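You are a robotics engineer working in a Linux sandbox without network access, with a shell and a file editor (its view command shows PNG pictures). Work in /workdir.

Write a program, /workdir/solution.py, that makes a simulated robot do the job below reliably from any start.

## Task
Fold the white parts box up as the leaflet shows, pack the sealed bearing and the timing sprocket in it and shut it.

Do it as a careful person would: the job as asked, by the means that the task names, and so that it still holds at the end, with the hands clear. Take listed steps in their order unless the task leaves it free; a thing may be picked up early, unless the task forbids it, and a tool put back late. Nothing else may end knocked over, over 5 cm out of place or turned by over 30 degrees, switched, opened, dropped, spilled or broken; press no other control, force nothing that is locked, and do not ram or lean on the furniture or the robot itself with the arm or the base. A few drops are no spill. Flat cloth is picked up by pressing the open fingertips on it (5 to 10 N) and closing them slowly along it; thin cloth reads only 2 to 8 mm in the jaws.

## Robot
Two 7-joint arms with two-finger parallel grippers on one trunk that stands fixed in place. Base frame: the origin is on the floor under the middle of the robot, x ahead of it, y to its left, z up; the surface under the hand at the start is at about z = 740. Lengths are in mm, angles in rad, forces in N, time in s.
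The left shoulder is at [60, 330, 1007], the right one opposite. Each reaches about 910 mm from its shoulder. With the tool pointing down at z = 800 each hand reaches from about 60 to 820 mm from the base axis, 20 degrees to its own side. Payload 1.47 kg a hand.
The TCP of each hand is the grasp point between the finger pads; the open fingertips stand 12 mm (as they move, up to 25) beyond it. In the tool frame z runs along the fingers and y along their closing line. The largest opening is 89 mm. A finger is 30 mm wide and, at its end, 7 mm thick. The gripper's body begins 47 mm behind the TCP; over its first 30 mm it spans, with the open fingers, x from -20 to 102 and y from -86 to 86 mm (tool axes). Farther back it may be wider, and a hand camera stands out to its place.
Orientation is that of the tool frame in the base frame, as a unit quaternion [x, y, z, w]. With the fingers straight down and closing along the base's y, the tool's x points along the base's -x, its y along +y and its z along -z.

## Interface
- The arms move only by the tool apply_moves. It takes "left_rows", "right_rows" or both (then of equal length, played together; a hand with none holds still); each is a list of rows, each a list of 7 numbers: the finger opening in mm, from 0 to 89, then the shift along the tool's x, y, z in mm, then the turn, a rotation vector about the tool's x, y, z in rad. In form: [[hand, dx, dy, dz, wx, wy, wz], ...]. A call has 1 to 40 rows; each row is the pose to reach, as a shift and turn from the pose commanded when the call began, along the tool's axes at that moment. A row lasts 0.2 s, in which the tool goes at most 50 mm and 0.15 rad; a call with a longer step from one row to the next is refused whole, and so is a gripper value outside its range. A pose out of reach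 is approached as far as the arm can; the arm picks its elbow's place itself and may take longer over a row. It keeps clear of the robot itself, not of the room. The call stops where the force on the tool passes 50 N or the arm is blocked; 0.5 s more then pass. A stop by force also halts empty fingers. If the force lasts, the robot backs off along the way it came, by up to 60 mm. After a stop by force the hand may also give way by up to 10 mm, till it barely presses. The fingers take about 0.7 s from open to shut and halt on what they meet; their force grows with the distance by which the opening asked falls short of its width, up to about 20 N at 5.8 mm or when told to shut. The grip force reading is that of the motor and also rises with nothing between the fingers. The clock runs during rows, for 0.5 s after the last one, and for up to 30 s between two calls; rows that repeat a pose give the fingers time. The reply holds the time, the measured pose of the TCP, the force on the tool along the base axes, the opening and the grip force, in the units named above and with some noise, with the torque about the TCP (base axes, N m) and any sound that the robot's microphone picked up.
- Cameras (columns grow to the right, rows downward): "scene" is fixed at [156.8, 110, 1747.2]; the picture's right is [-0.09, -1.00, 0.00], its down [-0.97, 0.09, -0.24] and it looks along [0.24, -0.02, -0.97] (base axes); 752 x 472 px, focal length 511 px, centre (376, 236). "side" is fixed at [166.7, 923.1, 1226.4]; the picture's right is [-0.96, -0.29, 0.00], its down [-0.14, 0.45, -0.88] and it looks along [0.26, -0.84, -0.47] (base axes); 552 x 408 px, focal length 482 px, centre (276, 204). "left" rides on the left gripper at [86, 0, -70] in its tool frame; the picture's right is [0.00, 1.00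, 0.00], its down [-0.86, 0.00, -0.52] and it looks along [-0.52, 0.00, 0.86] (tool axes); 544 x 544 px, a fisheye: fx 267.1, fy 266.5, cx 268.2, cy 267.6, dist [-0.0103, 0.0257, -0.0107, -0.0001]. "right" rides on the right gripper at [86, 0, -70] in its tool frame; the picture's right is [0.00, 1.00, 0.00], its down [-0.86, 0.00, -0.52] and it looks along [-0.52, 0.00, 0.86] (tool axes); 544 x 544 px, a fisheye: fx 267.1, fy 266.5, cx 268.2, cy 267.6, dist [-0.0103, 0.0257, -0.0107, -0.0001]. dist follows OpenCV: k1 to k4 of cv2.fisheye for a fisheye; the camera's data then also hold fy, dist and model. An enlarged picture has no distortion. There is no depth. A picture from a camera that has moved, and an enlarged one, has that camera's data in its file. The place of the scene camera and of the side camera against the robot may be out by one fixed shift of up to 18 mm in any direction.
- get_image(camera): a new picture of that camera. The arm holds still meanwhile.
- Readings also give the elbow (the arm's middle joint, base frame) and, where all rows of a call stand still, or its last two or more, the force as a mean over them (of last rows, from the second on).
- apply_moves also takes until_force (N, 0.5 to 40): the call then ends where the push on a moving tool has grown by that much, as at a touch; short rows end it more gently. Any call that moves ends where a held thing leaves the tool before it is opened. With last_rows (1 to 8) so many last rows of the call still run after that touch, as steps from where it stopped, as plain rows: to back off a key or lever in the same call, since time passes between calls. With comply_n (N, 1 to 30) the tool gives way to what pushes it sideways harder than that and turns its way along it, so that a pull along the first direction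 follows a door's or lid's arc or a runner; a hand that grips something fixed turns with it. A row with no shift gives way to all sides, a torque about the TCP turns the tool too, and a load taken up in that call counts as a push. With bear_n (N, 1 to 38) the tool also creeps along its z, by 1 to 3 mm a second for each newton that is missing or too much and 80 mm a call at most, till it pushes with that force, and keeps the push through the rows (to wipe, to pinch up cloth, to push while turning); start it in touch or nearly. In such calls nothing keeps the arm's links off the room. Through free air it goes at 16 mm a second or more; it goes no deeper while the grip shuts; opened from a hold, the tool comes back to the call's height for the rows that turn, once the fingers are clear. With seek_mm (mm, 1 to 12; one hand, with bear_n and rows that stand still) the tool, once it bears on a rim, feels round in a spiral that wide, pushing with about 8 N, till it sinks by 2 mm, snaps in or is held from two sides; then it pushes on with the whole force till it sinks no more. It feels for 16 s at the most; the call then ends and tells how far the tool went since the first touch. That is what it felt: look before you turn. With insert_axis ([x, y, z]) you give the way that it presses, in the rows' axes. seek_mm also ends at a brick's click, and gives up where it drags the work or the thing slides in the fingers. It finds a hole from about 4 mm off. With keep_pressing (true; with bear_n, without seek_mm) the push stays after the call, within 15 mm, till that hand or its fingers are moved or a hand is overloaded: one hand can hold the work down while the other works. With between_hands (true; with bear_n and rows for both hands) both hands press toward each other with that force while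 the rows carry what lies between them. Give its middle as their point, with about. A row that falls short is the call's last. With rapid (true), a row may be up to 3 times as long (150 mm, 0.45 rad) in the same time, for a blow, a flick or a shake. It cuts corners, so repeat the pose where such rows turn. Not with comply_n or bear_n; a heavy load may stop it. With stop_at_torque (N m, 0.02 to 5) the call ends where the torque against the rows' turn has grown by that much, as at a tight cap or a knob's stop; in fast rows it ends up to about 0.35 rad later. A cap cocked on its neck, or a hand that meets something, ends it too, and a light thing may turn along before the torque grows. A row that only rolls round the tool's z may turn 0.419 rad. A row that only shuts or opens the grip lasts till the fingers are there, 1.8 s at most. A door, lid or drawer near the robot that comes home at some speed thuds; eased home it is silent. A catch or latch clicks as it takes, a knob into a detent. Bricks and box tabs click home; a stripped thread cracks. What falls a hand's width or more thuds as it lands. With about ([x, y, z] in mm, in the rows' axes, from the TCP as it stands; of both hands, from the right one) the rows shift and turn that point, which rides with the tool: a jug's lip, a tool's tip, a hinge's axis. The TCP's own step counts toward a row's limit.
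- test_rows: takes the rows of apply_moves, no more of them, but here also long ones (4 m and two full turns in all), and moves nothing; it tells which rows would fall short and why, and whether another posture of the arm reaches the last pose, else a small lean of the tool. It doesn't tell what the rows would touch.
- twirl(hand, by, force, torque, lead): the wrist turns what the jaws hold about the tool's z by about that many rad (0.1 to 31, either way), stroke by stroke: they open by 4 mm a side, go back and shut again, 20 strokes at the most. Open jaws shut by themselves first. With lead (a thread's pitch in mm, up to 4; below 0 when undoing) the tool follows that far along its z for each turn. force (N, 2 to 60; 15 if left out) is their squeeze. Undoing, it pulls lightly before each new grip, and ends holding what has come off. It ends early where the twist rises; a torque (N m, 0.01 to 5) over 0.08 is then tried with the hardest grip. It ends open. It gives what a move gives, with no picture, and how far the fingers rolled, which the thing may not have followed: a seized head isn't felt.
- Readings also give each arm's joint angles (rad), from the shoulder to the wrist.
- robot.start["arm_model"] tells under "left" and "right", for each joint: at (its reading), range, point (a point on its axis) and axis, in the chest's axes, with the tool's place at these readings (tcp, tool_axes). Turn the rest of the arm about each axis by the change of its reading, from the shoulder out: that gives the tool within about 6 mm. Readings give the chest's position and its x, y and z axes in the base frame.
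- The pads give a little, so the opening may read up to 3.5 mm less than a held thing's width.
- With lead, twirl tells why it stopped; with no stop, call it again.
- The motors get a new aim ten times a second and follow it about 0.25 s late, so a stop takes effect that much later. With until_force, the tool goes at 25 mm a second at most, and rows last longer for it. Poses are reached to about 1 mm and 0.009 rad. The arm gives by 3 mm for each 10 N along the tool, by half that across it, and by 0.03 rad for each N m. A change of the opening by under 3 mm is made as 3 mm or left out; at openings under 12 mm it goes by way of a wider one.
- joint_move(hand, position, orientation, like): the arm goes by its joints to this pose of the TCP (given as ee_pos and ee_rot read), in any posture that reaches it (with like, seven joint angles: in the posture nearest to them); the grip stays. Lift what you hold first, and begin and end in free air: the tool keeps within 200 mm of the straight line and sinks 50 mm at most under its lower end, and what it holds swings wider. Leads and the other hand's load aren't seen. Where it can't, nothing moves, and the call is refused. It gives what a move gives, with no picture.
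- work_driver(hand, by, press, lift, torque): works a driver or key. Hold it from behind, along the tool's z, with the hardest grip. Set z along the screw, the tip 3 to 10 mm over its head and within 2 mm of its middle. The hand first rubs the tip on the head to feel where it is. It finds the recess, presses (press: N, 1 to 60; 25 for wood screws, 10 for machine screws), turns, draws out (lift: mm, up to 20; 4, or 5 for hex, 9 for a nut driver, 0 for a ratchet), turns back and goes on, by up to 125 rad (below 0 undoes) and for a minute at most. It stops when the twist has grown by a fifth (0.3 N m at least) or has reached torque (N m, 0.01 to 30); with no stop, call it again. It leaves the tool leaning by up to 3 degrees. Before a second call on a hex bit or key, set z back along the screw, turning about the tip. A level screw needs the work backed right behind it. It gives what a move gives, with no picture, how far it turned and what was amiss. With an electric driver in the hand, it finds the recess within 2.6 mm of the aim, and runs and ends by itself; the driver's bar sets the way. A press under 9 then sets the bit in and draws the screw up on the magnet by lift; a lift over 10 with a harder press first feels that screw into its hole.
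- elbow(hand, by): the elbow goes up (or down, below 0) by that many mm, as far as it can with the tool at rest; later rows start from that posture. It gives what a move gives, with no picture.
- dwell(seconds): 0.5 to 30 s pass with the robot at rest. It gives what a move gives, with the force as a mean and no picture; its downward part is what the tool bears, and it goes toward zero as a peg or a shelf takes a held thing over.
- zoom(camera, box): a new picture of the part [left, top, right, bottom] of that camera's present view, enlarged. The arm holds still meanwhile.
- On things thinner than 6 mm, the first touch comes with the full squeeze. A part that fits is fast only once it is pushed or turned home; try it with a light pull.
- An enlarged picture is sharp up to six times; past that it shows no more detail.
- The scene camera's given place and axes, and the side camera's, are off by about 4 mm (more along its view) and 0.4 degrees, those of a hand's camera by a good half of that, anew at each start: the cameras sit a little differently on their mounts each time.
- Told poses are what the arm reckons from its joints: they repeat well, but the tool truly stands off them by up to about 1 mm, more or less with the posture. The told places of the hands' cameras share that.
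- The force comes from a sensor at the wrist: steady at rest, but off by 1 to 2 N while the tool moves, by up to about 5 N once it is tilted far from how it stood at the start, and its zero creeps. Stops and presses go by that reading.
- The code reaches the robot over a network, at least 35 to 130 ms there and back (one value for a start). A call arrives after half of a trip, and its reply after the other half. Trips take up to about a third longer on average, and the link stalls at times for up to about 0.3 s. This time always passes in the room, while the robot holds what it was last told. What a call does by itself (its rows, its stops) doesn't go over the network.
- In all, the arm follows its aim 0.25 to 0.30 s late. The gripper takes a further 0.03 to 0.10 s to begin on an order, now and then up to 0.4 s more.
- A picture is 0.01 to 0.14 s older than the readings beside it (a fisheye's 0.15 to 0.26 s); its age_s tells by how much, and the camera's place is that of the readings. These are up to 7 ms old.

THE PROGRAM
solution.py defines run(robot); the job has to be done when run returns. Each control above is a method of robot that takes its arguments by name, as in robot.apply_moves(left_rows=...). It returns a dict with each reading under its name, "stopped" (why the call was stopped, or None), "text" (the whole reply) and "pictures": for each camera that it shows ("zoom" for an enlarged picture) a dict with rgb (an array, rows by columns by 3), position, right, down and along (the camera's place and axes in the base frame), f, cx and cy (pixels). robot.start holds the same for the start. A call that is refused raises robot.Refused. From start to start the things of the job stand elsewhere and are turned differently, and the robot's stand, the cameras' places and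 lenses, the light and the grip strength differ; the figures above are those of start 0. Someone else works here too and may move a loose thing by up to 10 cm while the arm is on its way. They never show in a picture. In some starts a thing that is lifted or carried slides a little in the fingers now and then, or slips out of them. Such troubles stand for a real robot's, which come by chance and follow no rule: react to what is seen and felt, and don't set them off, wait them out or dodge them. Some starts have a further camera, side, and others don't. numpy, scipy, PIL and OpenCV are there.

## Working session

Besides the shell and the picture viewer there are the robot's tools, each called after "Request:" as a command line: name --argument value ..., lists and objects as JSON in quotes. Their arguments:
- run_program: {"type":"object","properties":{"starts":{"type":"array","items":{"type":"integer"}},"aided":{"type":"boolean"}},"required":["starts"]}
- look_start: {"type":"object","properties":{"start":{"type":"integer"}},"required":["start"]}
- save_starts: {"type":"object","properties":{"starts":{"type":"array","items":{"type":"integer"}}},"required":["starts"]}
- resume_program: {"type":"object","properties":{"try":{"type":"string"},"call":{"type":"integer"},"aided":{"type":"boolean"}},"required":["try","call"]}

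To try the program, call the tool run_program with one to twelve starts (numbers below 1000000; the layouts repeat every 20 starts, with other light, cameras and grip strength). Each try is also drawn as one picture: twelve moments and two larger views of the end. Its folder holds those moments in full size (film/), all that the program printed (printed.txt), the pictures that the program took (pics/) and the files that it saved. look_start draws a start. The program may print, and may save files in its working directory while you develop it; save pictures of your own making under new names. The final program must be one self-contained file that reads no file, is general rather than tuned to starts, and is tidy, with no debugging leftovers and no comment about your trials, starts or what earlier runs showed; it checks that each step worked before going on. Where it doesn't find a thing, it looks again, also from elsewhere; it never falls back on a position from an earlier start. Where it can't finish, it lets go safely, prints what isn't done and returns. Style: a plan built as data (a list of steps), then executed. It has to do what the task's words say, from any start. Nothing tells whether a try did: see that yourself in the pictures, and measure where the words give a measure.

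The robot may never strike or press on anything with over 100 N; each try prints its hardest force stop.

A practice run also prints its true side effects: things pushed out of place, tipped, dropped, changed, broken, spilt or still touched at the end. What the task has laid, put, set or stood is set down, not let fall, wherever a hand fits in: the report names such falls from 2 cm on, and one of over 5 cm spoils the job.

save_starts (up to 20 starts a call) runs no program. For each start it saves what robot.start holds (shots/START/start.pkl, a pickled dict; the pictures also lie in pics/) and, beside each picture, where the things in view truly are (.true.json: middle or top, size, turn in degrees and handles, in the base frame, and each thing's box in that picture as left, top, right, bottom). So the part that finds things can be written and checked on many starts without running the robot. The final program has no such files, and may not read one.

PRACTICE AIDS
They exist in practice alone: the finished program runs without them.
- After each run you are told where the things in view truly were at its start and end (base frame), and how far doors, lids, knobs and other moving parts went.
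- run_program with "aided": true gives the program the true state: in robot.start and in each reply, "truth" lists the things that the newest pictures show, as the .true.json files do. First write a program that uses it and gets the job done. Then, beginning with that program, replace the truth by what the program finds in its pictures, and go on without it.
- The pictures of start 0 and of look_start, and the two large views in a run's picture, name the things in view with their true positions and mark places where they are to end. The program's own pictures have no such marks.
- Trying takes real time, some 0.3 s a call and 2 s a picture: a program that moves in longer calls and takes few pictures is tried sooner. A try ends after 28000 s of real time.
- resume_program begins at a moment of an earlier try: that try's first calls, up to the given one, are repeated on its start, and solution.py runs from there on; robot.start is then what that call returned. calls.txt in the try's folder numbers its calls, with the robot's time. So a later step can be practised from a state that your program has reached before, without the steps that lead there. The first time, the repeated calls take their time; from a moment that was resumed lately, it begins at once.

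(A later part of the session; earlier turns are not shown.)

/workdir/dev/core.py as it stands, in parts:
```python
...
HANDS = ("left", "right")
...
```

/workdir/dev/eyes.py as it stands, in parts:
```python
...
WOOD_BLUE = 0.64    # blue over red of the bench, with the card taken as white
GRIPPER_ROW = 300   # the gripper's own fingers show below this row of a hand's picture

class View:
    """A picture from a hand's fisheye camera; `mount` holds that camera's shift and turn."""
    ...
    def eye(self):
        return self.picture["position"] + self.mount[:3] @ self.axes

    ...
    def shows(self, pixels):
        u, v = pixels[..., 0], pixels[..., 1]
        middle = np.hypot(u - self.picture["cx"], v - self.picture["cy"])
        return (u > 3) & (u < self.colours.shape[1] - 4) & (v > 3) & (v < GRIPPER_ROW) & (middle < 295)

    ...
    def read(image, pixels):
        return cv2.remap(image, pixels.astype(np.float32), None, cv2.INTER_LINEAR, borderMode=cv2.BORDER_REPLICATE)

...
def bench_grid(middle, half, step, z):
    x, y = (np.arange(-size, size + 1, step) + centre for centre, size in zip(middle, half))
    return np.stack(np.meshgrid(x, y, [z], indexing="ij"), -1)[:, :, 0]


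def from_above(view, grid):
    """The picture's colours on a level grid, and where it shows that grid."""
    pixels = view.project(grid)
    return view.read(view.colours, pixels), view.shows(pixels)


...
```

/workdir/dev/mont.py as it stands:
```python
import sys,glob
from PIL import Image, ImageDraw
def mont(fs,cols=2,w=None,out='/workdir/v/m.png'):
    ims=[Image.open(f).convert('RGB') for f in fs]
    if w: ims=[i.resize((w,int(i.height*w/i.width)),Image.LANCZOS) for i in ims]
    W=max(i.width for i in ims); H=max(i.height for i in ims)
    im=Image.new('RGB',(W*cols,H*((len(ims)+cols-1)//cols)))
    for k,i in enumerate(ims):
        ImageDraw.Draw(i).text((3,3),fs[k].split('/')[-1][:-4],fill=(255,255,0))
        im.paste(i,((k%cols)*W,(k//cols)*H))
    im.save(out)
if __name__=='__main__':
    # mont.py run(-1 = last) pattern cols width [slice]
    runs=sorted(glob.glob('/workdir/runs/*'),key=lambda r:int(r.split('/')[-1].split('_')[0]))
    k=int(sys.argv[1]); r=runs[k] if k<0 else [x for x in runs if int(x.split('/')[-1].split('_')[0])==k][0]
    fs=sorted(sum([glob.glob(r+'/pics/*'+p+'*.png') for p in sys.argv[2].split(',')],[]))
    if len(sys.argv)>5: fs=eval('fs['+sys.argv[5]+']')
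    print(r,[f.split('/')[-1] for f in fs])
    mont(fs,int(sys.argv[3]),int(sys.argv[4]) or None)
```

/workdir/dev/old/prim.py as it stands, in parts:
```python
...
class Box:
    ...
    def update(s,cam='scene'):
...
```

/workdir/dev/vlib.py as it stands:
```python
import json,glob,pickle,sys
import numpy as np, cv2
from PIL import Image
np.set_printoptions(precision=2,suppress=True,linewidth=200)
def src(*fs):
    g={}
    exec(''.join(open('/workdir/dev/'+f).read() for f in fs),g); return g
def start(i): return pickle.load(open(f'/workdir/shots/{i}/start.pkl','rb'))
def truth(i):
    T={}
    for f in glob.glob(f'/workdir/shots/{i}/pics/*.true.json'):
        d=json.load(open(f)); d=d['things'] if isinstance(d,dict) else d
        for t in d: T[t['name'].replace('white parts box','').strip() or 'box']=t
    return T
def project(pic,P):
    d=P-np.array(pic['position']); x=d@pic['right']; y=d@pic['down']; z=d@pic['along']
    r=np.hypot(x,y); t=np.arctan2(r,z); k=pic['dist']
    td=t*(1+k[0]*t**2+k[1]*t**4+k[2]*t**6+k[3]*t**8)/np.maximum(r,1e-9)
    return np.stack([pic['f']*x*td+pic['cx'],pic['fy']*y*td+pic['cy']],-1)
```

Request:
run_program --starts '[14,1,13,2,0,8]' --aided true

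```text
start 14: the program ran to its end; ended at 14 s after 9 calls; force stops 0; side effects: none; picture: runs/050_start14/film.png
truly, at the start (base frame, mm): white parts box middle [386.0, 69.0, 741.0], turned 8.0 degrees; sealed bearing middle [290.0, -230.0, 749.0], turned -171.0 degrees; white parts box inside top [386.0, 71.0, 743.0], turned 8.0 degrees; timing sprocket middle [499.0, -281.0, 750.0], turned 106.0 degrees; leaflet middle [644.0, 175.0, 873.0], turned -91.0 degrees; white parts box right side middle [497.0, 85.0, 741.0], turned to 0.0 degrees (shut 90.0, open 0.0); white parts box right back ear middle [481.0, 201.0, 741.0], turned to 0.0 degrees (shut 90.0, open 0.0); white parts box back wall middle [370.0, 186.0, 741.0], turned to -0.0 degrees (shut 90.0, open 0.0); white parts box right front ear middle [513.0, -31.0, 741.0], turned to -0.0 degrees (shut 90.0, open 0.0); white parts box front wall middle [402.0, -47.0, 741.0], turned to -0.0 degrees (shut 90.0, open 0.0); white parts box left side middle [275.0, 54.0, 741.0], turned to 0.0 degrees (shut 90.0, open 0.0); white parts box wall top middle [406.0, -75.0, 741.0], turned to -0.0 degrees (shut 90.0, open 0.0); white parts box left back ear middle [259.0, 170.0, 741.0], turned to 0.0 degrees (shut 90.0, open 0.0); white parts box right lid wing middle [455.0, 314.0, 741.0], turned to 0.0 degrees (shut 90.0, open 0.0); white parts box lid middle [354.0, 297.0, 741.0], turned to 0.0 degrees (shut 90.0, open 0.0); white parts box inner wall middle [410.0, -103.0, 741.0], turned to 0.0 degrees (shut 90.0, open 0.0)
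truly, at the end (base frame, mm): white parts box middle [386.0, 69.0, 741.0], turned 8.0 degrees; sealed bearing middle [290.0, -230.0, 749.0], turned -171.0 degrees; white parts box inside top [386.0, 71.0, 743.0], turned 8.0 degrees; timing sprocket middle [499.0, -281.0, 750.0], turned 106.0 degrees; leaflet middle [644.0, 175.0, 873.0], turned -91.0 degrees; white parts box right back ear middle [481.0, 201.0, 741.0], turned to 0.0 degrees (shut 90.0, open 0.0); white parts box back wall middle [370.0, 186.0, 741.0], turned to -0.0 degrees (shut 90.0, open 0.0); white parts box inner wall middle [410.0, -103.0, 741.0], turned to 0.0 degrees (shut 90.0, open 0.0); white parts box right lid wing middle [455.0, 314.0, 741.0], turned to 0.0 degrees (shut 90.0, open 0.0); white parts box wall top middle [406.0, -75.0, 741.0], turned to -0.0 degrees (shut 90.0, open 0.0); white parts box right side middle [497.0, 85.0, 741.0], turned to 0.0 degrees (shut 90.0, open 0.0); white parts box lid middle [354.0, 297.0, 741.0], turned to 0.0 degrees (shut 90.0, open 0.0); white parts box front wall middle [402.0, -47.0, 741.0], turned to -0.0 degrees (shut 90.0, open 0.0); white parts box right front ear middle [513.0, -31.0, 741.0], turned to -0.0 degrees (shut 90.0, open 0.0); white parts box left back ear middle [259.0, 170.0, 741.0], turned to 0.0 degrees (shut 90.0, open 0.0); white parts box left front ear middle [291.0, -62.0, 741.0], turned to -0.0 degrees (shut 90.0, open 0.0)
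truly, parts that move: white parts box right side turns from 90 (shut) to 0 (open) degrees: 0 at the start, 0 to 0 on the way, 0 at the end; white parts box right back ear turns from 90 (shut) to 0 (open) degrees: 0 at the start, 0 to 0 on the way, 0 at the end; white parts box back wall turns from 90 (shut) to 0 (open) degrees: -0 at the start, -0 to -0 on the way, -0 at the end; white parts box right front ear turns from 90 (shut) to 0 (open) degrees: -0 at the start, -0 to -0 on the way, -0 at the end; white parts box front wall turns from 90 (shut) to 0 (open) degrees: -0 at the start, -0 to -0 on the way, -0 at the end; white parts box left side turns from 90 (shut) to 0 (open) degrees: 0 at the start, 0 to 0 on the way, 0 at the end; white parts box wall top turns from 90 (shut) to 0 (open) degrees: -0 at the start, -0 to -0 on the way, -0 at the end; white parts box left back ear turns from 90 (shut) to 0 (open) degrees: 0 at the start, 0 to 0 on the way, 0 at the end

start 1: the program ran to its end; ended at 19 s after 9 calls; force stops 0; side effects: none; picture: runs/050_start1/film.png
truly, at the start (base frame, mm): white parts box middle [394.0, 214.0, 741.0], turned 22.0 degrees; sealed bearing middle [283.0, -21.0, 749.0], turned 126.0 degrees; white parts box inside top [393.0, 216.0, 743.0], turned 22.0 degrees; timing sprocket middle [432.0, -149.0, 750.0], turned -154.0 degrees; white parts box right back ear middle [453.0, 365.0, 741.0], turned to 0.0 degrees (shut 90.0, open 0.0); white parts box right lid wing middle [401.0, 468.0, 741.0], turned to 0.0 degrees (shut 90.0, open 0.0); white parts box right side middle [498.0, 256.0, 741.0], turned to 0.0 degrees (shut 90.0, open 0.0); white parts box back wall middle [350.0, 323.0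, 741.0], turned to -0.0 degrees (shut 90.0, open 0.0); white parts box lid middle [307.0, 427.0, 741.0], turned to 0.0 degrees (shut 90.0, open 0.0); leaflet middle [719.0, 174.0, 873.0], turned -101.0 degrees; white parts box lid flap middle [267.0, 526.0, 741.0], turned to 0.0 degrees (shut 90.0, open 0.0); white parts box right front ear middle [542.0, 148.0, 741.0], turned to -0.0 degrees (shut 90.0, open 0.0); white parts box left back ear middle [246.0, 280.0, 741.0], turned to 0.0 degrees (shut 90.0, open 0.0); white parts box left lid wing middle [212.0, 391.0, 741.0], turned to 0.0 degrees (shut 90.0, open 0.0); white parts box front wall middle [438.0, 106.0, 741.0], turned to -0.0 degrees (shut 90.0, open 0.0); white parts box left side middle [290.0, 172.0, 741.0], turned to 0.0 degrees (shut 90.0, open 0.0)
truly, at the end (base frame, mm): white parts box middle [394.0, 214.0, 741.0], turned 22.0 degrees; sealed bearing middle [283.0, -21.0, 749.0], turned 126.0 degrees; white parts box inside top [393.0, 216.0, 743.0], turned 22.0 degrees; timing sprocket middle [432.0, -149.0, 750.0], turned -154.0 degrees; white parts box right side middle [498.0, 256.0, 741.0], turned to 0.0 degrees (shut 90.0, open 0.0); white parts box front wall middle [438.0, 106.0, 741.0], turned to -0.0 degrees (shut 90.0, open 0.0); white parts box right front ear middle [542.0, 148.0, 741.0], turned to -0.0 degrees (shut 90.0, open 0.0); white parts box wall top middle [449.0, 79.0, 741.0], turned to -0.0 degrees (shut 90.0, open 0.0); white parts box inner wall middle [459.0, 52.0, 741.0], turned to -0.0 degrees (shut 90.0, open 0.0); white parts box back wall middle [350.0, 323.0, 741.0], turned to -0.0 degrees (shut 90.0, open 0.0); white parts box left side middle [290.0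, 172.0, 741.0], turned to 0.0 degrees (shut 90.0, open 0.0); white parts box right back ear middle [453.0, 365.0, 741.0], turned to 0.0 degrees (shut 90.0, open 0.0); white parts box left front ear middle [334.0, 63.0, 741.0], turned to -0.0 degrees (shut 90.0, open 0.0); leaflet middle [719.0, 174.0, 873.0], turned -101.0 degrees; white parts box left back ear middle [246.0, 280.0, 741.0], turned to 0.0 degrees (shut 90.0, open 0.0); white parts box lid middle [307.0, 427.0, 741.0], turned to 0.0 degrees (shut 90.0, open 0.0)
truly, parts that move: white parts box right back ear turns from 90 (shut) to 0 (open) degrees: 0 at the start, 0 to 0 on the way, 0 at the end; white parts box right lid wing turns from 90 (shut) to 0 (open) degrees: 0 at the start, 0 to 0 on the way, 0 at the end; white parts box right side turns from 90 (shut) to 0 (open) degrees: 0 at the start, 0 to 0 on the way, 0 at the end; white parts box back wall turns from 90 (shut) to 0 (open) degrees: -0 at the start, -0 to -0 on the way, -0 at the end; white parts box lid turns from 90 (shut) to 0 (open) degrees: 0 at the start, 0 to 0 on the way, 0 at the end; white parts box lid flap turns from 90 (shut) to 0 (open) degrees: 0 at the start, 0 to 0 on the way, 0 at the end; white parts box right front ear turns from 90 (shut) to 0 (open) degrees: -0 at the start, -0 to -0 on the way, -0 at the end; white parts box left back ear turns from 90 (shut) to 0 (open) degrees: 0 at the start, 0 to 0 on the way, 0 at the end

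start 13: the program ran to its end; ended at 13 s after 9 calls; force stops 0; side effects: none; picture: runs/050_start13/film.png
truly, at the start (base frame, mm): white parts box middle [535.0, 61.0, 741.0], turned -21.0 degrees; sealed bearing middle [541.0, -216.0, 749.0], turned -160.0 degrees; white parts box inside top [536.0, 63.0, 743.0], turned -21.0 degrees; timing sprocket middle [730.0, -181.0, 750.0], turned -112.0 degrees; white parts box left back ear middle [471.0, 210.0, 741.0], turned to 0.0 degrees (shut 90.0, open 0.0); white parts box left side middle [430.0, 101.0, 741.0], turned to 0.0 degrees (shut 90.0, open 0.0); white parts box back wall middle [576.0, 171.0, 741.0], turned to -0.0 degrees (shut 90.0, open 0.0); white parts box left lid wing middle [522.0, 315.0, 741.0], turned to 0.0 degrees (shut 90.0, open 0.0); white parts box inner wall middle [473.0, -102.0, 741.0], turned to 0.0 degrees (shut 90.0, open 0.0); white parts box left front ear middle [389.0, -9.0, 741.0], turned to -0.0 degrees (shut 90.0, open 0.0); white parts box wall top middle [483.0, -76.0, 741.0], turned to -0.0 degrees (shut 90.0, open 0.0); white parts box front wall middle [494.0, -49.0, 741.0], turned to -0.0 degrees (shut 90.0, open 0.0); white parts box lid middle [616.0, 276.0, 741.0], turned to 0.0 degrees (shut 90.0, open 0.0); white parts box right front ear middle [598.0, -88.0, 741.0], turned to -0.0 degrees (shut 90.0, open 0.0); white parts box right back ear middle [681.0, 131.0, 741.0], turned to 0.0 degrees (shut 90.0, open 0.0); white parts box right side middle [640.0, 22.0, 741.0], turned to 0.0 degrees (shut 90.0, open 0.0)
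truly, at the end (base frame, mm): white parts box middle [535.0, 61.0, 741.0], turned -21.0 degrees; sealed bearing middle [541.0, -216.0, 749.0], turned -160.0 degrees; white parts box inside top [536.0, 63.0, 743.0], turned -21.0 degrees; timing sprocket middle [730.0, -181.0, 750.0], turned -112.0 degrees; white parts box left back ear middle [471.0, 210.0, 741.0], turned to 0.0 degrees (shut 90.0, open 0.0); white parts box left side middle [430.0, 101.0, 741.0], turned to 0.0 degrees (shut 90.0, open 0.0); white parts box inner wall middle [473.0, -102.0, 741.0], turned to 0.0 degrees (shut 90.0, open 0.0); white parts box wall top middle [483.0, -76.0, 741.0], turned to -0.0 degrees (shut 90.0, open 0.0); white parts box back wall middle [576.0, 171.0, 741.0], turned to -0.0 degrees (shut 90.0, open 0.0); white parts box left lid wing middle [522.0, 315.0, 741.0], turned to 0.0 degrees (shut 90.0, open 0.0); white parts box front wall middle [494.0, -49.0, 741.0], turned to -0.0 degrees (shut 90.0, open 0.0); white parts box lid middle [616.0, 276.0, 741.0], turned to 0.0 degrees (shut 90.0, open 0.0); white parts box right front ear middle [598.0, -88.0, 741.0], turned to -0.0 degrees (shut 90.0, open 0.0); white parts box left front ear middle [389.0, -9.0, 741.0], turned to -0.0 degrees (shut 90.0, open 0.0); white parts box right back ear middle [681.0, 131.0, 741.0], turned to 0.0 degrees (shut 90.0, open 0.0); white parts box right side middle [640.0, 22.0, 741.0], turned to 0.0 degrees (shut 90.0, open 0.0)
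truly, parts that move: white parts box left back ear turns from 90 (shut) to 0 (open) degrees: 0 at the start, 0 to 0 on the way, 0 at the end; white parts box left side turns from 90 (shut) to 0 (open) degrees: 0 at the start, 0 to 0 on the way, 0 at the end; white parts box back wall turns from 90 (shut) to 0 (open) degrees: -0 at the start, -0 to -0 on the way, -0 at the end; white parts box left lid wing turns from 90 (shut) to 0 (open) degrees: 0 at the start, 0 to 0 on the way, 0 at the end; white parts box inner wall turns from 90 (shut) to 0 (open) degrees: 0 at the start, 0 to 0 on the way, 0 at the end; white parts box left front ear turns from 90 (shut) to 0 (open) degrees: -0 at the start, -0 to -0 on the way, -0 at the end; white parts box wall top turns from 90 (shut) to 0 (open) degrees: -0 at the start, -0 to -0 on the way, -0 at the end; white parts box front wall turns from 90 (shut) to 0 (open) degrees: -0 at the start, -0 to -0 on the way, -0 at the end

start 2: the program ran to its end; ended at 14 s after 9 calls; force stops 0; side effects: none; picture: runs/050_start2/film.png
truly, at the start (base frame, mm): white parts box middle [522.0, -58.0, 741.0], turned 9.0 degrees; sealed bearing middle [656.0, -306.0, 749.0], turned 4.0 degrees; white parts box inside top [522.0, -56.0, 743.0], turned 9.0 degrees; timing sprocket middle [668.0, -232.0, 750.0], turned -91.0 degrees; white parts box back wall middle [503.0, 58.0, 741.0], turned to -0.0 degrees (shut 90.0, open 0.0); white parts box lid middle [485.0, 169.0, 741.0], turned to 0.0 degrees (shut 90.0, open 0.0); white parts box right back ear middle [614.0, 76.0, 741.0], turned to 0.0 degrees (shut 90.0, open 0.0); white parts box right lid wing middle [585.0, 188.0, 741.0], turned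 to 0.0 degrees (shut 90.0, open 0.0); white parts box left back ear middle [393.0, 40.0, 741.0], turned to 0.0 degrees (shut 90.0, open 0.0); white parts box left lid wing middle [384.0, 156.0, 741.0], turned to 0.0 degrees (shut 90.0, open 0.0); white parts box right side middle [633.0, -40.0, 741.0], turned to 0.0 degrees (shut 90.0, open 0.0); white parts box left side middle [411.0, -76.0, 741.0], turned to 0.0 degrees (shut 90.0, open 0.0); white parts box lid flap middle [468.0, 275.0, 741.0], turned to 0.0 degrees (shut 90.0, open 0.0); white parts box front wall middle [541.0, -173.0, 741.0], turned to -0.0 degrees (shut 90.0, open 0.0); white parts box left front ear middle [430.0, -192.0, 741.0], turned to -0.0 degrees (shut 90.0, open 0.0); white parts box right front ear middle [651.0, -156.0, 741.0], turned to -0.0 degrees (shut 90.0, open 0.0)
truly, at the end (base frame, mm): white parts box middle [522.0, -58.0, 741.0], turned 9.0 degrees; sealed bearing middle [656.0, -306.0, 749.0], turned 4.0 degrees; white parts box inside top [522.0, -56.0, 743.0], turned 9.0 degrees; timing sprocket middle [668.0, -232.0, 750.0], turned -91.0 degrees; white parts box left front ear middle [430.0, -192.0, 741.0], turned to -0.0 degrees (shut 90.0, open 0.0); white parts box lid middle [485.0, 169.0, 741.0], turned to 0.0 degrees (shut 90.0, open 0.0); white parts box left lid wing middle [384.0, 156.0, 741.0], turned to 0.0 degrees (shut 90.0, open 0.0); white parts box lid flap middle [468.0, 275.0, 741.0], turned to 0.0 degrees (shut 90.0, open 0.0); white parts box front wall middle [541.0, -173.0, 741.0], turned to -0.0 degrees (shut 90.0, open 0.0); white parts box wall top middle [545.0, -202.0, 741.0], turned to -0.0 degrees (shut 90.0, open 0.0); white parts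 box inner wall middle [550.0, -230.0, 741.0], turned to 0.0 degrees (shut 90.0, open 0.0); white parts box left side middle [411.0, -76.0, 741.0], turned to 0.0 degrees (shut 90.0, open 0.0); white parts box right lid wing middle [585.0, 188.0, 741.0], turned to 0.0 degrees (shut 90.0, open 0.0); white parts box back wall middle [503.0, 58.0, 741.0], turned to -0.0 degrees (shut 90.0, open 0.0); white parts box left back ear middle [393.0, 40.0, 741.0], turned to 0.0 degrees (shut 90.0, open 0.0); white parts box right back ear middle [614.0, 76.0, 741.0], turned to 0.0 degrees (shut 90.0, open 0.0)
truly, parts that move: white parts box back wall turns from 90 (shut) to 0 (open) degrees: -0 at the start, -0 to -0 on the way, -0 at the end; white parts box lid turns from 90 (shut) to 0 (open) degrees: 0 at the start, 0 to 0 on the way, 0 at the end; white parts box right back ear turns from 90 (shut) to 0 (open) degrees: 0 at the start, 0 to 0 on the way, 0 at the end; white parts box right lid wing turns from 90 (shut) to 0 (open) degrees: 0 at the start, 0 to 0 on the way, 0 at the end; white parts box left back ear turns from 90 (shut) to 0 (open) degrees: 0 at the start, 0 to 0 on the way, 0 at the end; white parts box left lid wing turns from 90 (shut) to 0 (open) degrees: 0 at the start, 0 to 0 on the way, 0 at the end; white parts box right side turns from 90 (shut) to 0 (open) degrees: 0 at the start, 0 to 0 on the way, 0 at the end; white parts box left side turns from 90 (shut) to 0 (open) degrees: 0 at the start, 0 to 0 on the way, 0 at the end

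start 0: the program ran to its end; ended at 11 s after 9 calls; force stops 0; side effects: none; picture: runs/050_start0/film.png
truly, at the start (base frame, mm): white parts box middle [485.0, 130.0, 741.0], turned 24.0 degrees; sealed bearing middle [465.0, -147.0, 749.0], turned -23.0 degrees; white parts box inside top [484.0, 132.0, 743.0], turned 24.0 degrees; timing sprocket middle [294.0, -72.0, 750.0], turned 38.0 degrees; white parts box left front ear middle [429.0, -22.0, 741.0], turned to -0.0 degrees (shut 90.0, open 0.0); white parts box back wall middle [438.0, 238.0, 741.0], turned to -0.0 degrees (shut 90.0, open 0.0); white parts box inner wall middle [555.0, -30.0, 741.0], turned to 0.0 degrees (shut 90.0, open 0.0); white parts box wall top middle [544.0, -4.0, 741.0], turned to -0.0 degrees (shut 90.0, open 0.0); white parts box left back ear middle [335.0, 192.0, 741.0], turned to 0.0 degrees (shut 90.0, open 0.0); white parts box lid middle [393.0, 340.0, 741.0], turned to 0.0 degrees (shut 90.0, open 0.0); white parts box front wall middle [532.0, 23.0, 741.0], turned to -0.0 degrees (shut 90.0, open 0.0); white parts box left lid wing middle [298.0, 302.0, 741.0], turned to 0.0 degrees (shut 90.0, open 0.0); white parts box right back ear middle [540.0, 282.0, 741.0], turned to 0.0 degrees (shut 90.0, open 0.0); white parts box right lid wing middle [485.0, 384.0, 741.0], turned to 0.0 degrees (shut 90.0, open 0.0); white parts box left side middle [382.0, 85.0, 741.0], turned to 0.0 degrees (shut 90.0, open 0.0); white parts box lid flap middle [350.0, 438.0, 741.0], turned to 0.0 degrees (shut 90.0, open 0.0)
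truly, at the end (base frame, mm): white parts box middle [485.0, 130.0, 741.0], turned 24.0 degrees; sealed bearing middle [465.0, -147.0, 749.0], turned -23.0 degrees; white parts box inside top [484.0, 132.0, 743.0], turned 24.0 degrees; timing sprocket middle [294.0, -72.0, 750.0], turned 38.0 degrees; white parts box back wall middle [438.0, 238.0, 741.0], turned to -0.0 degrees (shut 90.0, open 0.0); white parts box left back ear middle [335.0, 192.0, 741.0], turned to 0.0 degrees (shut 90.0, open 0.0); white parts box left side middle [382.0, 85.0, 741.0], turned to 0.0 degrees (shut 90.0, open 0.0); white parts box right back ear middle [540.0, 282.0, 741.0], turned to 0.0 degrees (shut 90.0, open 0.0); white parts box lid middle [393.0, 340.0, 741.0], turned to 0.0 degrees (shut 90.0, open 0.0); white parts box right side middle [588.0, 175.0, 741.0], turned to 0.0 degrees (shut 90.0, open 0.0); white parts box left lid wing middle [298.0, 302.0, 741.0], turned to 0.0 degrees (shut 90.0, open 0.0); white parts box left front ear middle [429.0, -22.0, 741.0], turned to -0.0 degrees (shut 90.0, open 0.0); white parts box right lid wing middle [485.0, 384.0, 741.0], turned to 0.0 degrees (shut 90.0, open 0.0); white parts box front wall middle [532.0, 23.0, 741.0], turned to -0.0 degrees (shut 90.0, open 0.0); white parts box inner wall middle [555.0, -30.0, 741.0], turned to 0.0 degrees (shut 90.0, open 0.0); white parts box wall top middle [544.0, -4.0, 741.0], turned to -0.0 degrees (shut 90.0, open 0.0)
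truly, parts that move: white parts box left front ear turns from 90 (shut) to 0 (open) degrees: -0 at the start, -0 to -0 on the way, -0 at the end; white parts box back wall turns from 90 (shut) to 0 (open) degrees: -0 at the start, -0 to -0 on the way, -0 at the end; white parts box inner wall turns from 90 (shut) to 0 (open) degrees: 0 at the start, 0 to 0 on the way, 0 at the end; white parts box wall top turns from 90 (shut) to 0 (open) degrees: -0 at the start, -0 to -0 on the way, -0 at the end; white parts box left back ear turns from 90 (shut) to 0 (open) degrees: 0 at the start, 0 to 0 on the way, 0 at the end; white parts box lid turns from 90 (shut) to 0 (open) degrees: 0 at the start, 0 to 0 on the way, 0 at the end; white parts box front wall turns from 90 (shut) to 0 (open) degrees: -0 at the start, -0 to -0 on the way, -0 at the end; white parts box left lid wing turns from 90 (shut) to 0 (open) degrees: 0 at the start, 0 to 0 on the way, 0 at the end

start 8: the program ran to its end; ended at 13 s after 9 calls; force stops 0; side effects: none; picture: runs/050_start8/film.png
truly, at the start (base frame, mm): white parts box middle [466.0, 94.0, 741.0], turned 30.0 degrees; sealed bearing middle [449.0, -127.0, 749.0], turned -120.0 degrees; white parts box inside top [466.0, 96.0, 743.0], turned 30.0 degrees; timing sprocket middle [681.0, -139.0, 750.0], turned 62.0 degrees; white parts box right side middle [563.0, 151.0, 741.0], turned to -0.0 degrees (shut 90.0, open 0.0); white parts box right back ear middle [504.0, 252.0, 741.0], turned to 0.0 degrees (shut 90.0, open 0.0); leaflet middle [807.0, 268.0, 873.0], turned -81.0 degrees; white parts box left front ear middle [429.0, -64.0, 741.0], turned to -0.0 degrees (shut 90.0, open 0.0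); white parts box right front ear middle [622.0, 50.0, 741.0], turned to -0.0 degrees (shut 90.0, open 0.0); white parts box back wall middle [407.0, 196.0, 741.0], turned to -0.0 degrees (shut 90.0, open 0.0); white parts box inner wall middle [555.0, -56.0, 741.0], turned to -0.0 degrees (shut 90.0, open 0.0); white parts box right lid wing middle [437.0, 347.0, 741.0], turned to 0.0 degrees (shut 90.0, open 0.0); white parts box wall top middle [540.0, -32.0, 741.0], turned to -0.0 degrees (shut 90.0, open 0.0); white parts box front wall middle [526.0, -7.0, 741.0], turned to -0.0 degrees (shut 90.0, open 0.0); white parts box lid middle [350.0, 292.0, 741.0], turned to 0.0 degrees (shut 90.0, open 0.0); white parts box left side middle [370.0, 38.0, 741.0], turned to 0.0 degrees (shut 90.0, open 0.0)
truly, at the end (base frame, mm): white parts box middle [466.0, 94.0, 741.0], turned 30.0 degrees; sealed bearing middle [449.0, -127.0, 749.0], turned -120.0 degrees; white parts box inside top [466.0, 96.0, 743.0], turned 30.0 degrees; timing sprocket middle [681.0, -139.0, 750.0], turned 62.0 degrees; white parts box back wall middle [407.0, 196.0, 741.0], turned to -0.0 degrees (shut 90.0, open 0.0); white parts box right back ear middle [504.0, 252.0, 741.0], turned to 0.0 degrees (shut 90.0, open 0.0); white parts box lid middle [350.0, 292.0, 741.0], turned to 0.0 degrees (shut 90.0, open 0.0); white parts box right side middle [563.0, 151.0, 741.0], turned to -0.0 degrees (shut 90.0, open 0.0); white parts box left front ear middle [429.0, -64.0, 741.0], turned to -0.0 degrees (shut 90.0, open 0.0); white parts box left back ear middle [311.0, 138.0, 741.0], turned to 0.0 degrees (shut 90.0, open 0.0); white parts box right lid wing middle [437.0, 347.0, 741.0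], turned to 0.0 degrees (shut 90.0, open 0.0); white parts box left side middle [370.0, 38.0, 741.0], turned to 0.0 degrees (shut 90.0, open 0.0); white parts box left lid wing middle [261.0, 243.0, 741.0], turned to 0.0 degrees (shut 90.0, open 0.0); white parts box inner wall middle [555.0, -56.0, 741.0], turned to -0.0 degrees (shut 90.0, open 0.0); white parts box wall top middle [540.0, -32.0, 741.0], turned to -0.0 degrees (shut 90.0, open 0.0); white parts box front wall middle [526.0, -7.0, 741.0], turned to -0.0 degrees (shut 90.0, open 0.0)
truly, parts that move: white parts box right side turns from 90 (shut) to 0 (open) degrees: -0 at the start, -0 to -0 on the way, -0 at the end; white parts box right back ear turns from 90 (shut) to 0 (open) degrees: 0 at the start, 0 to 0 on the way, 0 at the end; white parts box left front ear turns from 90 (shut) to 0 (open) degrees: -0 at the start, -0 to -0 on the way, -0 at the end; white parts box right front ear turns from 90 (shut) to 0 (open) degrees: -0 at the start, -0 to -0 on the way, -0 at the end; white parts box back wall turns from 90 (shut) to 0 (open) degrees: -0 at the start, -0 to -0 on the way, -0 at the end; white parts box inner wall turns from 90 (shut) to 0 (open) degrees: -0 at the start, -0 to -0 on the way, -0 at the end; white parts box right lid wing turns from 90 (shut) to 0 (open) degrees: 0 at the start, 0 to 0 on the way, 0 at the end; white parts box wall top turns from 90 (shut) to 0 (open) degrees: -0 at the start, -0 to -0 on the way, -0 at the end
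```

```bash
ls -lt /workdir/runs | head -8; ls -la --time-style=full-iso /workdir/runs/05*/calls.txt; cat /workdir/runs/050*/calls.txt
```

```text
total 216
drwxr-xr-x 4 agent agent 4096 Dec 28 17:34 050_start14
drwxr-xr-x 4 agent agent 4096 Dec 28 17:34 050_start13
drwxr-xr-x 4 agent agent 4096 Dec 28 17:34 050_start1
drwxr-xr-x 4 agent agent 4096 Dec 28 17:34 050_start8
drwxr-xr-x 4 agent agent 4096 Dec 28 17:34 050_start2
drwxr-xr-x 4 agent agent 4096 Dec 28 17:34 050_start0
drwxr-xr-x 4 agent agent 4096 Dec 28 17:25 049_start7
-rw-r--r-- 1 agent agent 173 1970-01-01 00:00:00.000000000 +0000 /workdir/runs/050_start0/calls.txt
-rw-r--r-- 1 agent agent 177 1970-01-01 00:00:00.000000000 +0000 /workdir/runs/050_start1/calls.txt
-rw-r--r-- 1 agent agent 174 1970-01-01 00:00:00.000000000 +0000 /workdir/runs/050_start13/calls.txt
-rw-r--r-- 1 agent agent 174 1970-01-01 00:00:00.000000000 +0000 /workdir/runs/050_start14/calls.txt
-rw-r--r-- 1 agent agent 174 1970-01-01 00:00:00.000000000 +0000 /workdir/runs/050_start2/calls.txt
-rw-r--r-- 1 agent agent 174 1970-01-01 00:00:00.000000000 +0000 /workdir/runs/050_start8/calls.txt
1 1.2 s joint_move
2 2.3 s joint_move
3 4.5 s apply_moves
4 4.6 s get_image
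5 4.7 s get_image
6 9.3 s apply_moves
7 11.1 s apply_moves
8 11.1 s get_image
9 11.2 s get_image
1 7.1 s joint_move
2 9.7 s joint_move
3 12.1 s apply_moves
4 12.1 s get_image
5 12.2 s get_image
6 16.8 s apply_moves
7 18.5 s apply_moves
8 18.6 s get_image
9 18.6 s get_image
1 1.2 s joint_move
2 3.3 s joint_move
3 5.6 s apply_moves
4 5.7 s get_image
5 5.9 s get_image
6 10.6 s apply_moves
7 12.4 s apply_moves
8 12.6 s get_image
9 12.7 s get_image
1 1.8 s joint_move
2 3.7 s joint_move
3 6.7 s apply_moves
4 6.8 s get_image
5 6.9 s get_image
6 11.5 s apply_moves
7 13.3 s apply_moves
8 13.4 s get_image
9 13.5 s get_image
1 2.2 s joint_move
2 4.2 s joint_move
3 7.2 s apply_moves
4 7.3 s get_image
5 7.4 s get_image
6 12.0 s apply_moves
7 13.8 s apply_moves
8 13.9 s get_image
9 14.0 s get_image
1 1.7 s joint_move
2 3.9 s joint_move
3 6.1 s apply_moves
4 6.1 s get_image
5 6.2 s get_image
6 10.8 s apply_moves
7 12.5 s apply_moves
8 12.6 s get_image
9 12.6 s get_image
```

```bash
cd /workdir; ls runs/050_start14 runs/050_start14/*; cat > /tmp/m1.py <<'E'
import sys,glob; sys.path.insert(0,'/workdir/dev')
from mont import mont
mont(sum([sorted(glob.glob(f'/workdir/runs/050_start{i}/pics/*t.png'))[-4:] for i in (14,13,8)],[]),4,460)
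E
python3 /tmp/m1.py
```

```text
runs/050_start14/calls.txt
runs/050_start14/data.txt
runs/050_start14/film.png
runs/050_start14/looks.pkl
runs/050_start14/printed.txt
runs/050_start14/solution.py
runs/050_start14/state.txt

runs/050_start14:
calls.txt
data.txt
film
film.png
looks.pkl
pics
printed.txt
solution.py
state.txt

runs/050_start14/film:
00_0s.png
01_0s.png
02_7s.png
03_7s.png
04_7s.png
05_7s.png
06_13s.png
07_13s.png
08_13s.png
09_13s.png
10_14s.png
11_14s.png

runs/050_start14/pics:
000_left.json
000_left.png
000_right.json
000_right.png
000_scene.json
000_scene.png
000_side.json
000_side.png
005_left.json
005_left.png
006_right.json
006_right.png
010_left.json
010_left.png
011_right.json
011_right.png
```

View /workdir/v/m.png

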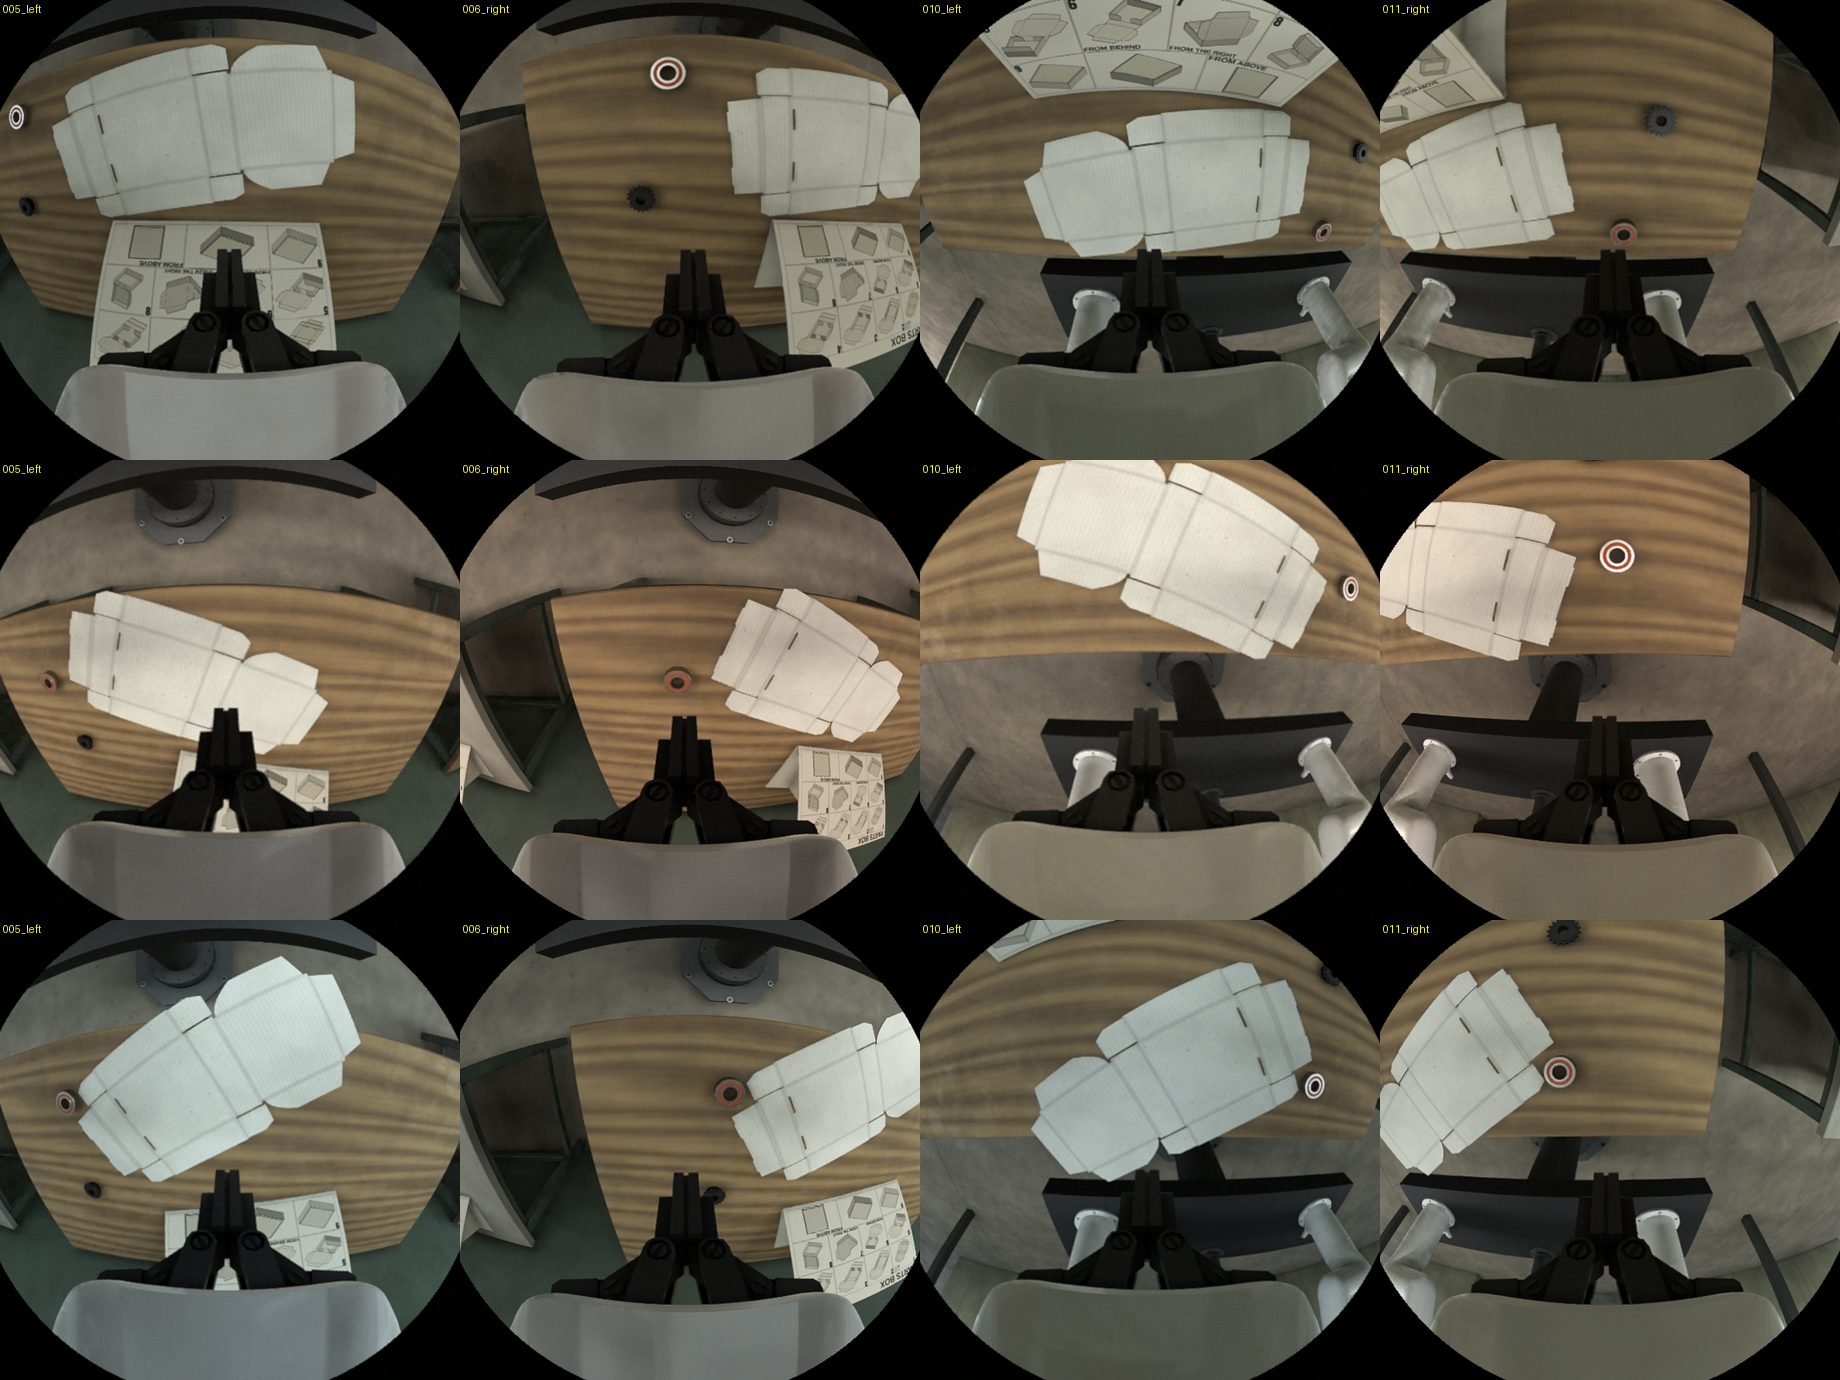

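```bash
cd /workdir/dev; python3 - <<'E'
import re
s=open('eyes.py').read()
s=s.replace('''GRIPPER_ROW = 300   # the gripper's own fingers show below this row of a hand's picture''','''GRIPPER_ROW = 283   # the shut fingers show in a wedge below this row of a hand's picture''')
s=s.replace('''        return (u > 3) & (u < self.colours.shape[1] - 4) & (v > 3) & (v < GRIPPER_ROW) & (middle < 295)''','''        lowest = GRIPPER_ROW + np.clip(1.3 * (abs(u - self.picture["cx"]) - 25), 0, 110)
        return (u > 3) & (u < self.colours.shape[1] - 4) & (v > 3) & (v < lowest) & (middle < 295)''')
open('eyes.py','w').write(s)
E
cat > /tmp/t1.py <<'E'
import sys; sys.path.insert(0,'/workdir/dev')
from vlib import *
g=src('core.py','model.py','eyes.py'); globals().update(g)
for i in range(20):
    s=start(i); T=truth(i)
    for h in HANDS:
        v=View(h,s['pictures'][h],np.zeros(6))
        row=f'{i:2d} {h[0]}'
        for n,z in (('sealed bearing',18),('timing sprocket',20)):
            if n not in T: continue
            c=np.array(T[n]['centre']); c[2]=740+z
            G=bench_grid(c[:2],(40,40),1,c[2]); col,sh=from_above(v,G)
            if sh.mean()<.95: row+=' '*70; continue
            r=np.hypot(*(G[...,:2]-c[:2]).transpose(2,0,1))
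            for a,b in ((14,20),(34,40)):
                m=np.median(col[(r>a)&(r<b)],0); row+=f' | r{m[0]:.2f} g/r{m[1]/m[0]:.2f} b/r{m[2]/m[0]:.2f}'
            row+=f' d{np.hypot(*(v.eye()-c)[:2]):.0f} '
        if len(row.strip())>6: print(row)
E
python3 /tmp/t1.py
```

```text
 0 l | r0.57 g/r0.71 b/r0.62 | r0.52 g/r0.84 b/r0.65 d429  | r0.45 g/r0.99 b/r1.04 | r0.49 g/r0.84 b/r0.67 d323 
 0 r | r0.64 g/r0.58 b/r0.47 | r0.50 g/r0.84 b/r0.65 d106  | r0.26 g/r1.01 b/r1.07 | r0.46 g/r0.84 b/r0.66 d83 
 1 r                                                                       | r0.36 g/r1.00 b/r1.04 | r0.64 g/r0.85 b/r0.67 d184 
 2 l | r0.54 g/r0.67 b/r0.55 | r0.53 g/r0.83 b/r0.64 d447  | r0.18 g/r0.98 b/r0.96 | r0.48 g/r0.84 b/r0.65 d392 
 3 l | r0.89 g/r0.87 b/r0.90 | r0.47 g/r0.85 b/r0.68 d297  | r0.19 g/r0.98 b/r0.96 | r0.50 g/r0.83 b/r0.63 d388 
 3 r | r0.80 g/r0.80 b/r0.77 | r0.49 g/r0.84 b/r0.66 d48                                                                       
 4 r | r0.60 g/r0.70 b/r0.62 | r0.51 g/r0.84 b/r0.67 d124  | r0.24 g/r0.99 b/r1.02 | r0.59 g/r0.83 b/r0.65 d210 
 5 l                                                                       | r0.22 g/r0.94 b/r0.90 | r0.59 g/r0.83 b/r0.62 d412 
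 5 r | r0.75 g/r0.63 b/r0.54 | r0.56 g/r0.84 b/r0.66 d133                                                                       
 6 l | r0.54 g/r0.68 b/r0.59 | r0.45 g/r0.84 b/r0.66 d363  | r0.17 g/r1.00 b/r0.99 | r0.54 g/r0.84 b/r0.66 d358 
 6 r | r0.56 g/r0.62 b/r0.51 | r0.45 g/r0.84 b/r0.65 d151                                                                       
 7 l | r1.01 g/r0.91 b/r0.94 | r0.53 g/r0.85 b/r0.68 d363  | r0.32 g/r0.99 b/r1.01 | r0.54 g/r0.85 b/r0.68 d395 
 7 r                                                                       | r0.33 g/r0.99 b/r1.03 | r0.54 g/r0.84 b/r0.66 d88 
 8 l                                                                       | r0.20 g/r0.94 b/r0.90 | r0.44 g/r0.84 b/r0.66 d408 
 8 r | r0.55 g/r0.59 b/r0.47 | r0.42 g/r0.84 b/r0.65 d127                                                                       
 9 l                                                                       | r0.21 g/r0.97 b/r0.93 | r0.48 g/r0.84 b/r0.65 d373 
 9 r | r0.80 g/r0.70 b/r0.64 | r0.50 g/r0.85 b/r0.68 d126  | r0.16 g/r0.99 b/r0.99 | r0.47 g/r0.84 b/r0.64 d170 
10 l | r0.55 g/r0.78 b/r0.70 | r0.49 g/r0.84 b/r0.66 d389  | r0.39 g/r0.85 b/r0.69 | r0.53 g/r0.82 b/r0.62 d498 
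10 r | r0.57 g/r0.64 b/r0.56 | r0.48 g/r0.84 b/r0.65 d131                                                                       
11 l | r0.70 g/r0.83 b/r0.81 | r0.50 g/r0.84 b/r0.67 d424  | r0.24 g/r0.99 b/r1.00 | r0.51 g/r0.84 b/r0.66 d482 
11 r | r0.59 g/r0.60 b/r0.50 | r0.47 g/r0.84 b/r0.65 d160                                                                       
12 l | r0.55 g/r0.70 b/r0.59 | r0.63 g/r0.85 b/r0.66 d481  | r0.26 g/r0.99 b/r1.01 | r0.53 g/r0.85 b/r0.68 d422 
12 r                                                                       | r0.22 g/r1.00 b/r1.02 | r0.50 g/r0.85 b/r0.67 d136 
13 l | r0.60 g/r0.69 b/r0.60 | r0.54 g/r0.83 b/r0.66 d433  | r0.17 g/r0.98 b/r0.95 | r0.54 g/r0.82 b/r0.64 d522 
14 l | r0.83 g/r0.88 b/r0.88 | r0.40 g/r0.85 b/r0.67 d351  | r0.17 g/r1.00 b/r0.97 | r0.43 g/r0.84 b/r0.64 d417 
14 r | r0.78 g/r0.77 b/r0.73 | r0.45 g/r0.85 b/r0.66 d25  | r0.16 g/r0.99 b/r0.96 | r0.46 g/r0.83 b/r0.62 d197 
15 l | r0.51 g/r0.67 b/r0.57 | r0.43 g/r0.84 b/r0.64 d373  | r0.17 g/r0.97 b/r0.95 | r0.47 g/r0.84 b/r0.63 d420 
15 r | r0.54 g/r0.60 b/r0.48 | r0.43 g/r0.83 b/r0.62 d179  | r0.18 g/r0.98 b/r0.95 | r0.50 g/r0.84 b/r0.64 d254 
16 l | r0.78 g/r0.76 b/r0.72 | r0.50 g/r0.84 b/r0.67 d304  | r0.25 g/r0.98 b/r0.96 | r0.60 g/r0.83 b/r0.65 d443 
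16 r | r0.71 g/r0.60 b/r0.52 | r0.49 g/r0.84 b/r0.67 d92  | r0.22 g/r1.00 b/r0.99 | r0.59 g/r0.83 b/r0.65 d206 
17 l | r0.90 g/r0.84 b/r0.83 | r0.44 g/r0.85 b/r0.67 d297  | r0.21 g/r0.99 b/r0.99 | r0.57 g/r0.84 b/r0.65 d312 
17 r | r0.61 g/r0.62 b/r0.53 | r0.49 g/r0.85 b/r0.67 d146  | r0.18 g/r0.99 b/r0.97 | r0.56 g/r0.84 b/r0.65 d305 
18 l | r0.54 g/r0.69 b/r0.57 | r0.58 g/r0.83 b/r0.64 d398  | r0.24 g/r0.97 b/r0.95 | r0.45 g/r0.82 b/r0.64 d289 
18 r                                                                       | r0.18 g/r0.96 b/r0.93 | r0.45 g/r0.82 b/r0.63 d175 
19 l | r0.57 g/r0.68 b/r0.59 | r0.42 g/r0.84 b/r0.67 d298  | r0.18 g/r0.99 b/r0.94 | r0.53 g/r0.83 b/r0.65 d513 
19 r | r0.52 g/r0.60 b/r0.51 | r0.41 g/r0.84 b/r0.66 d115                                                                       
```

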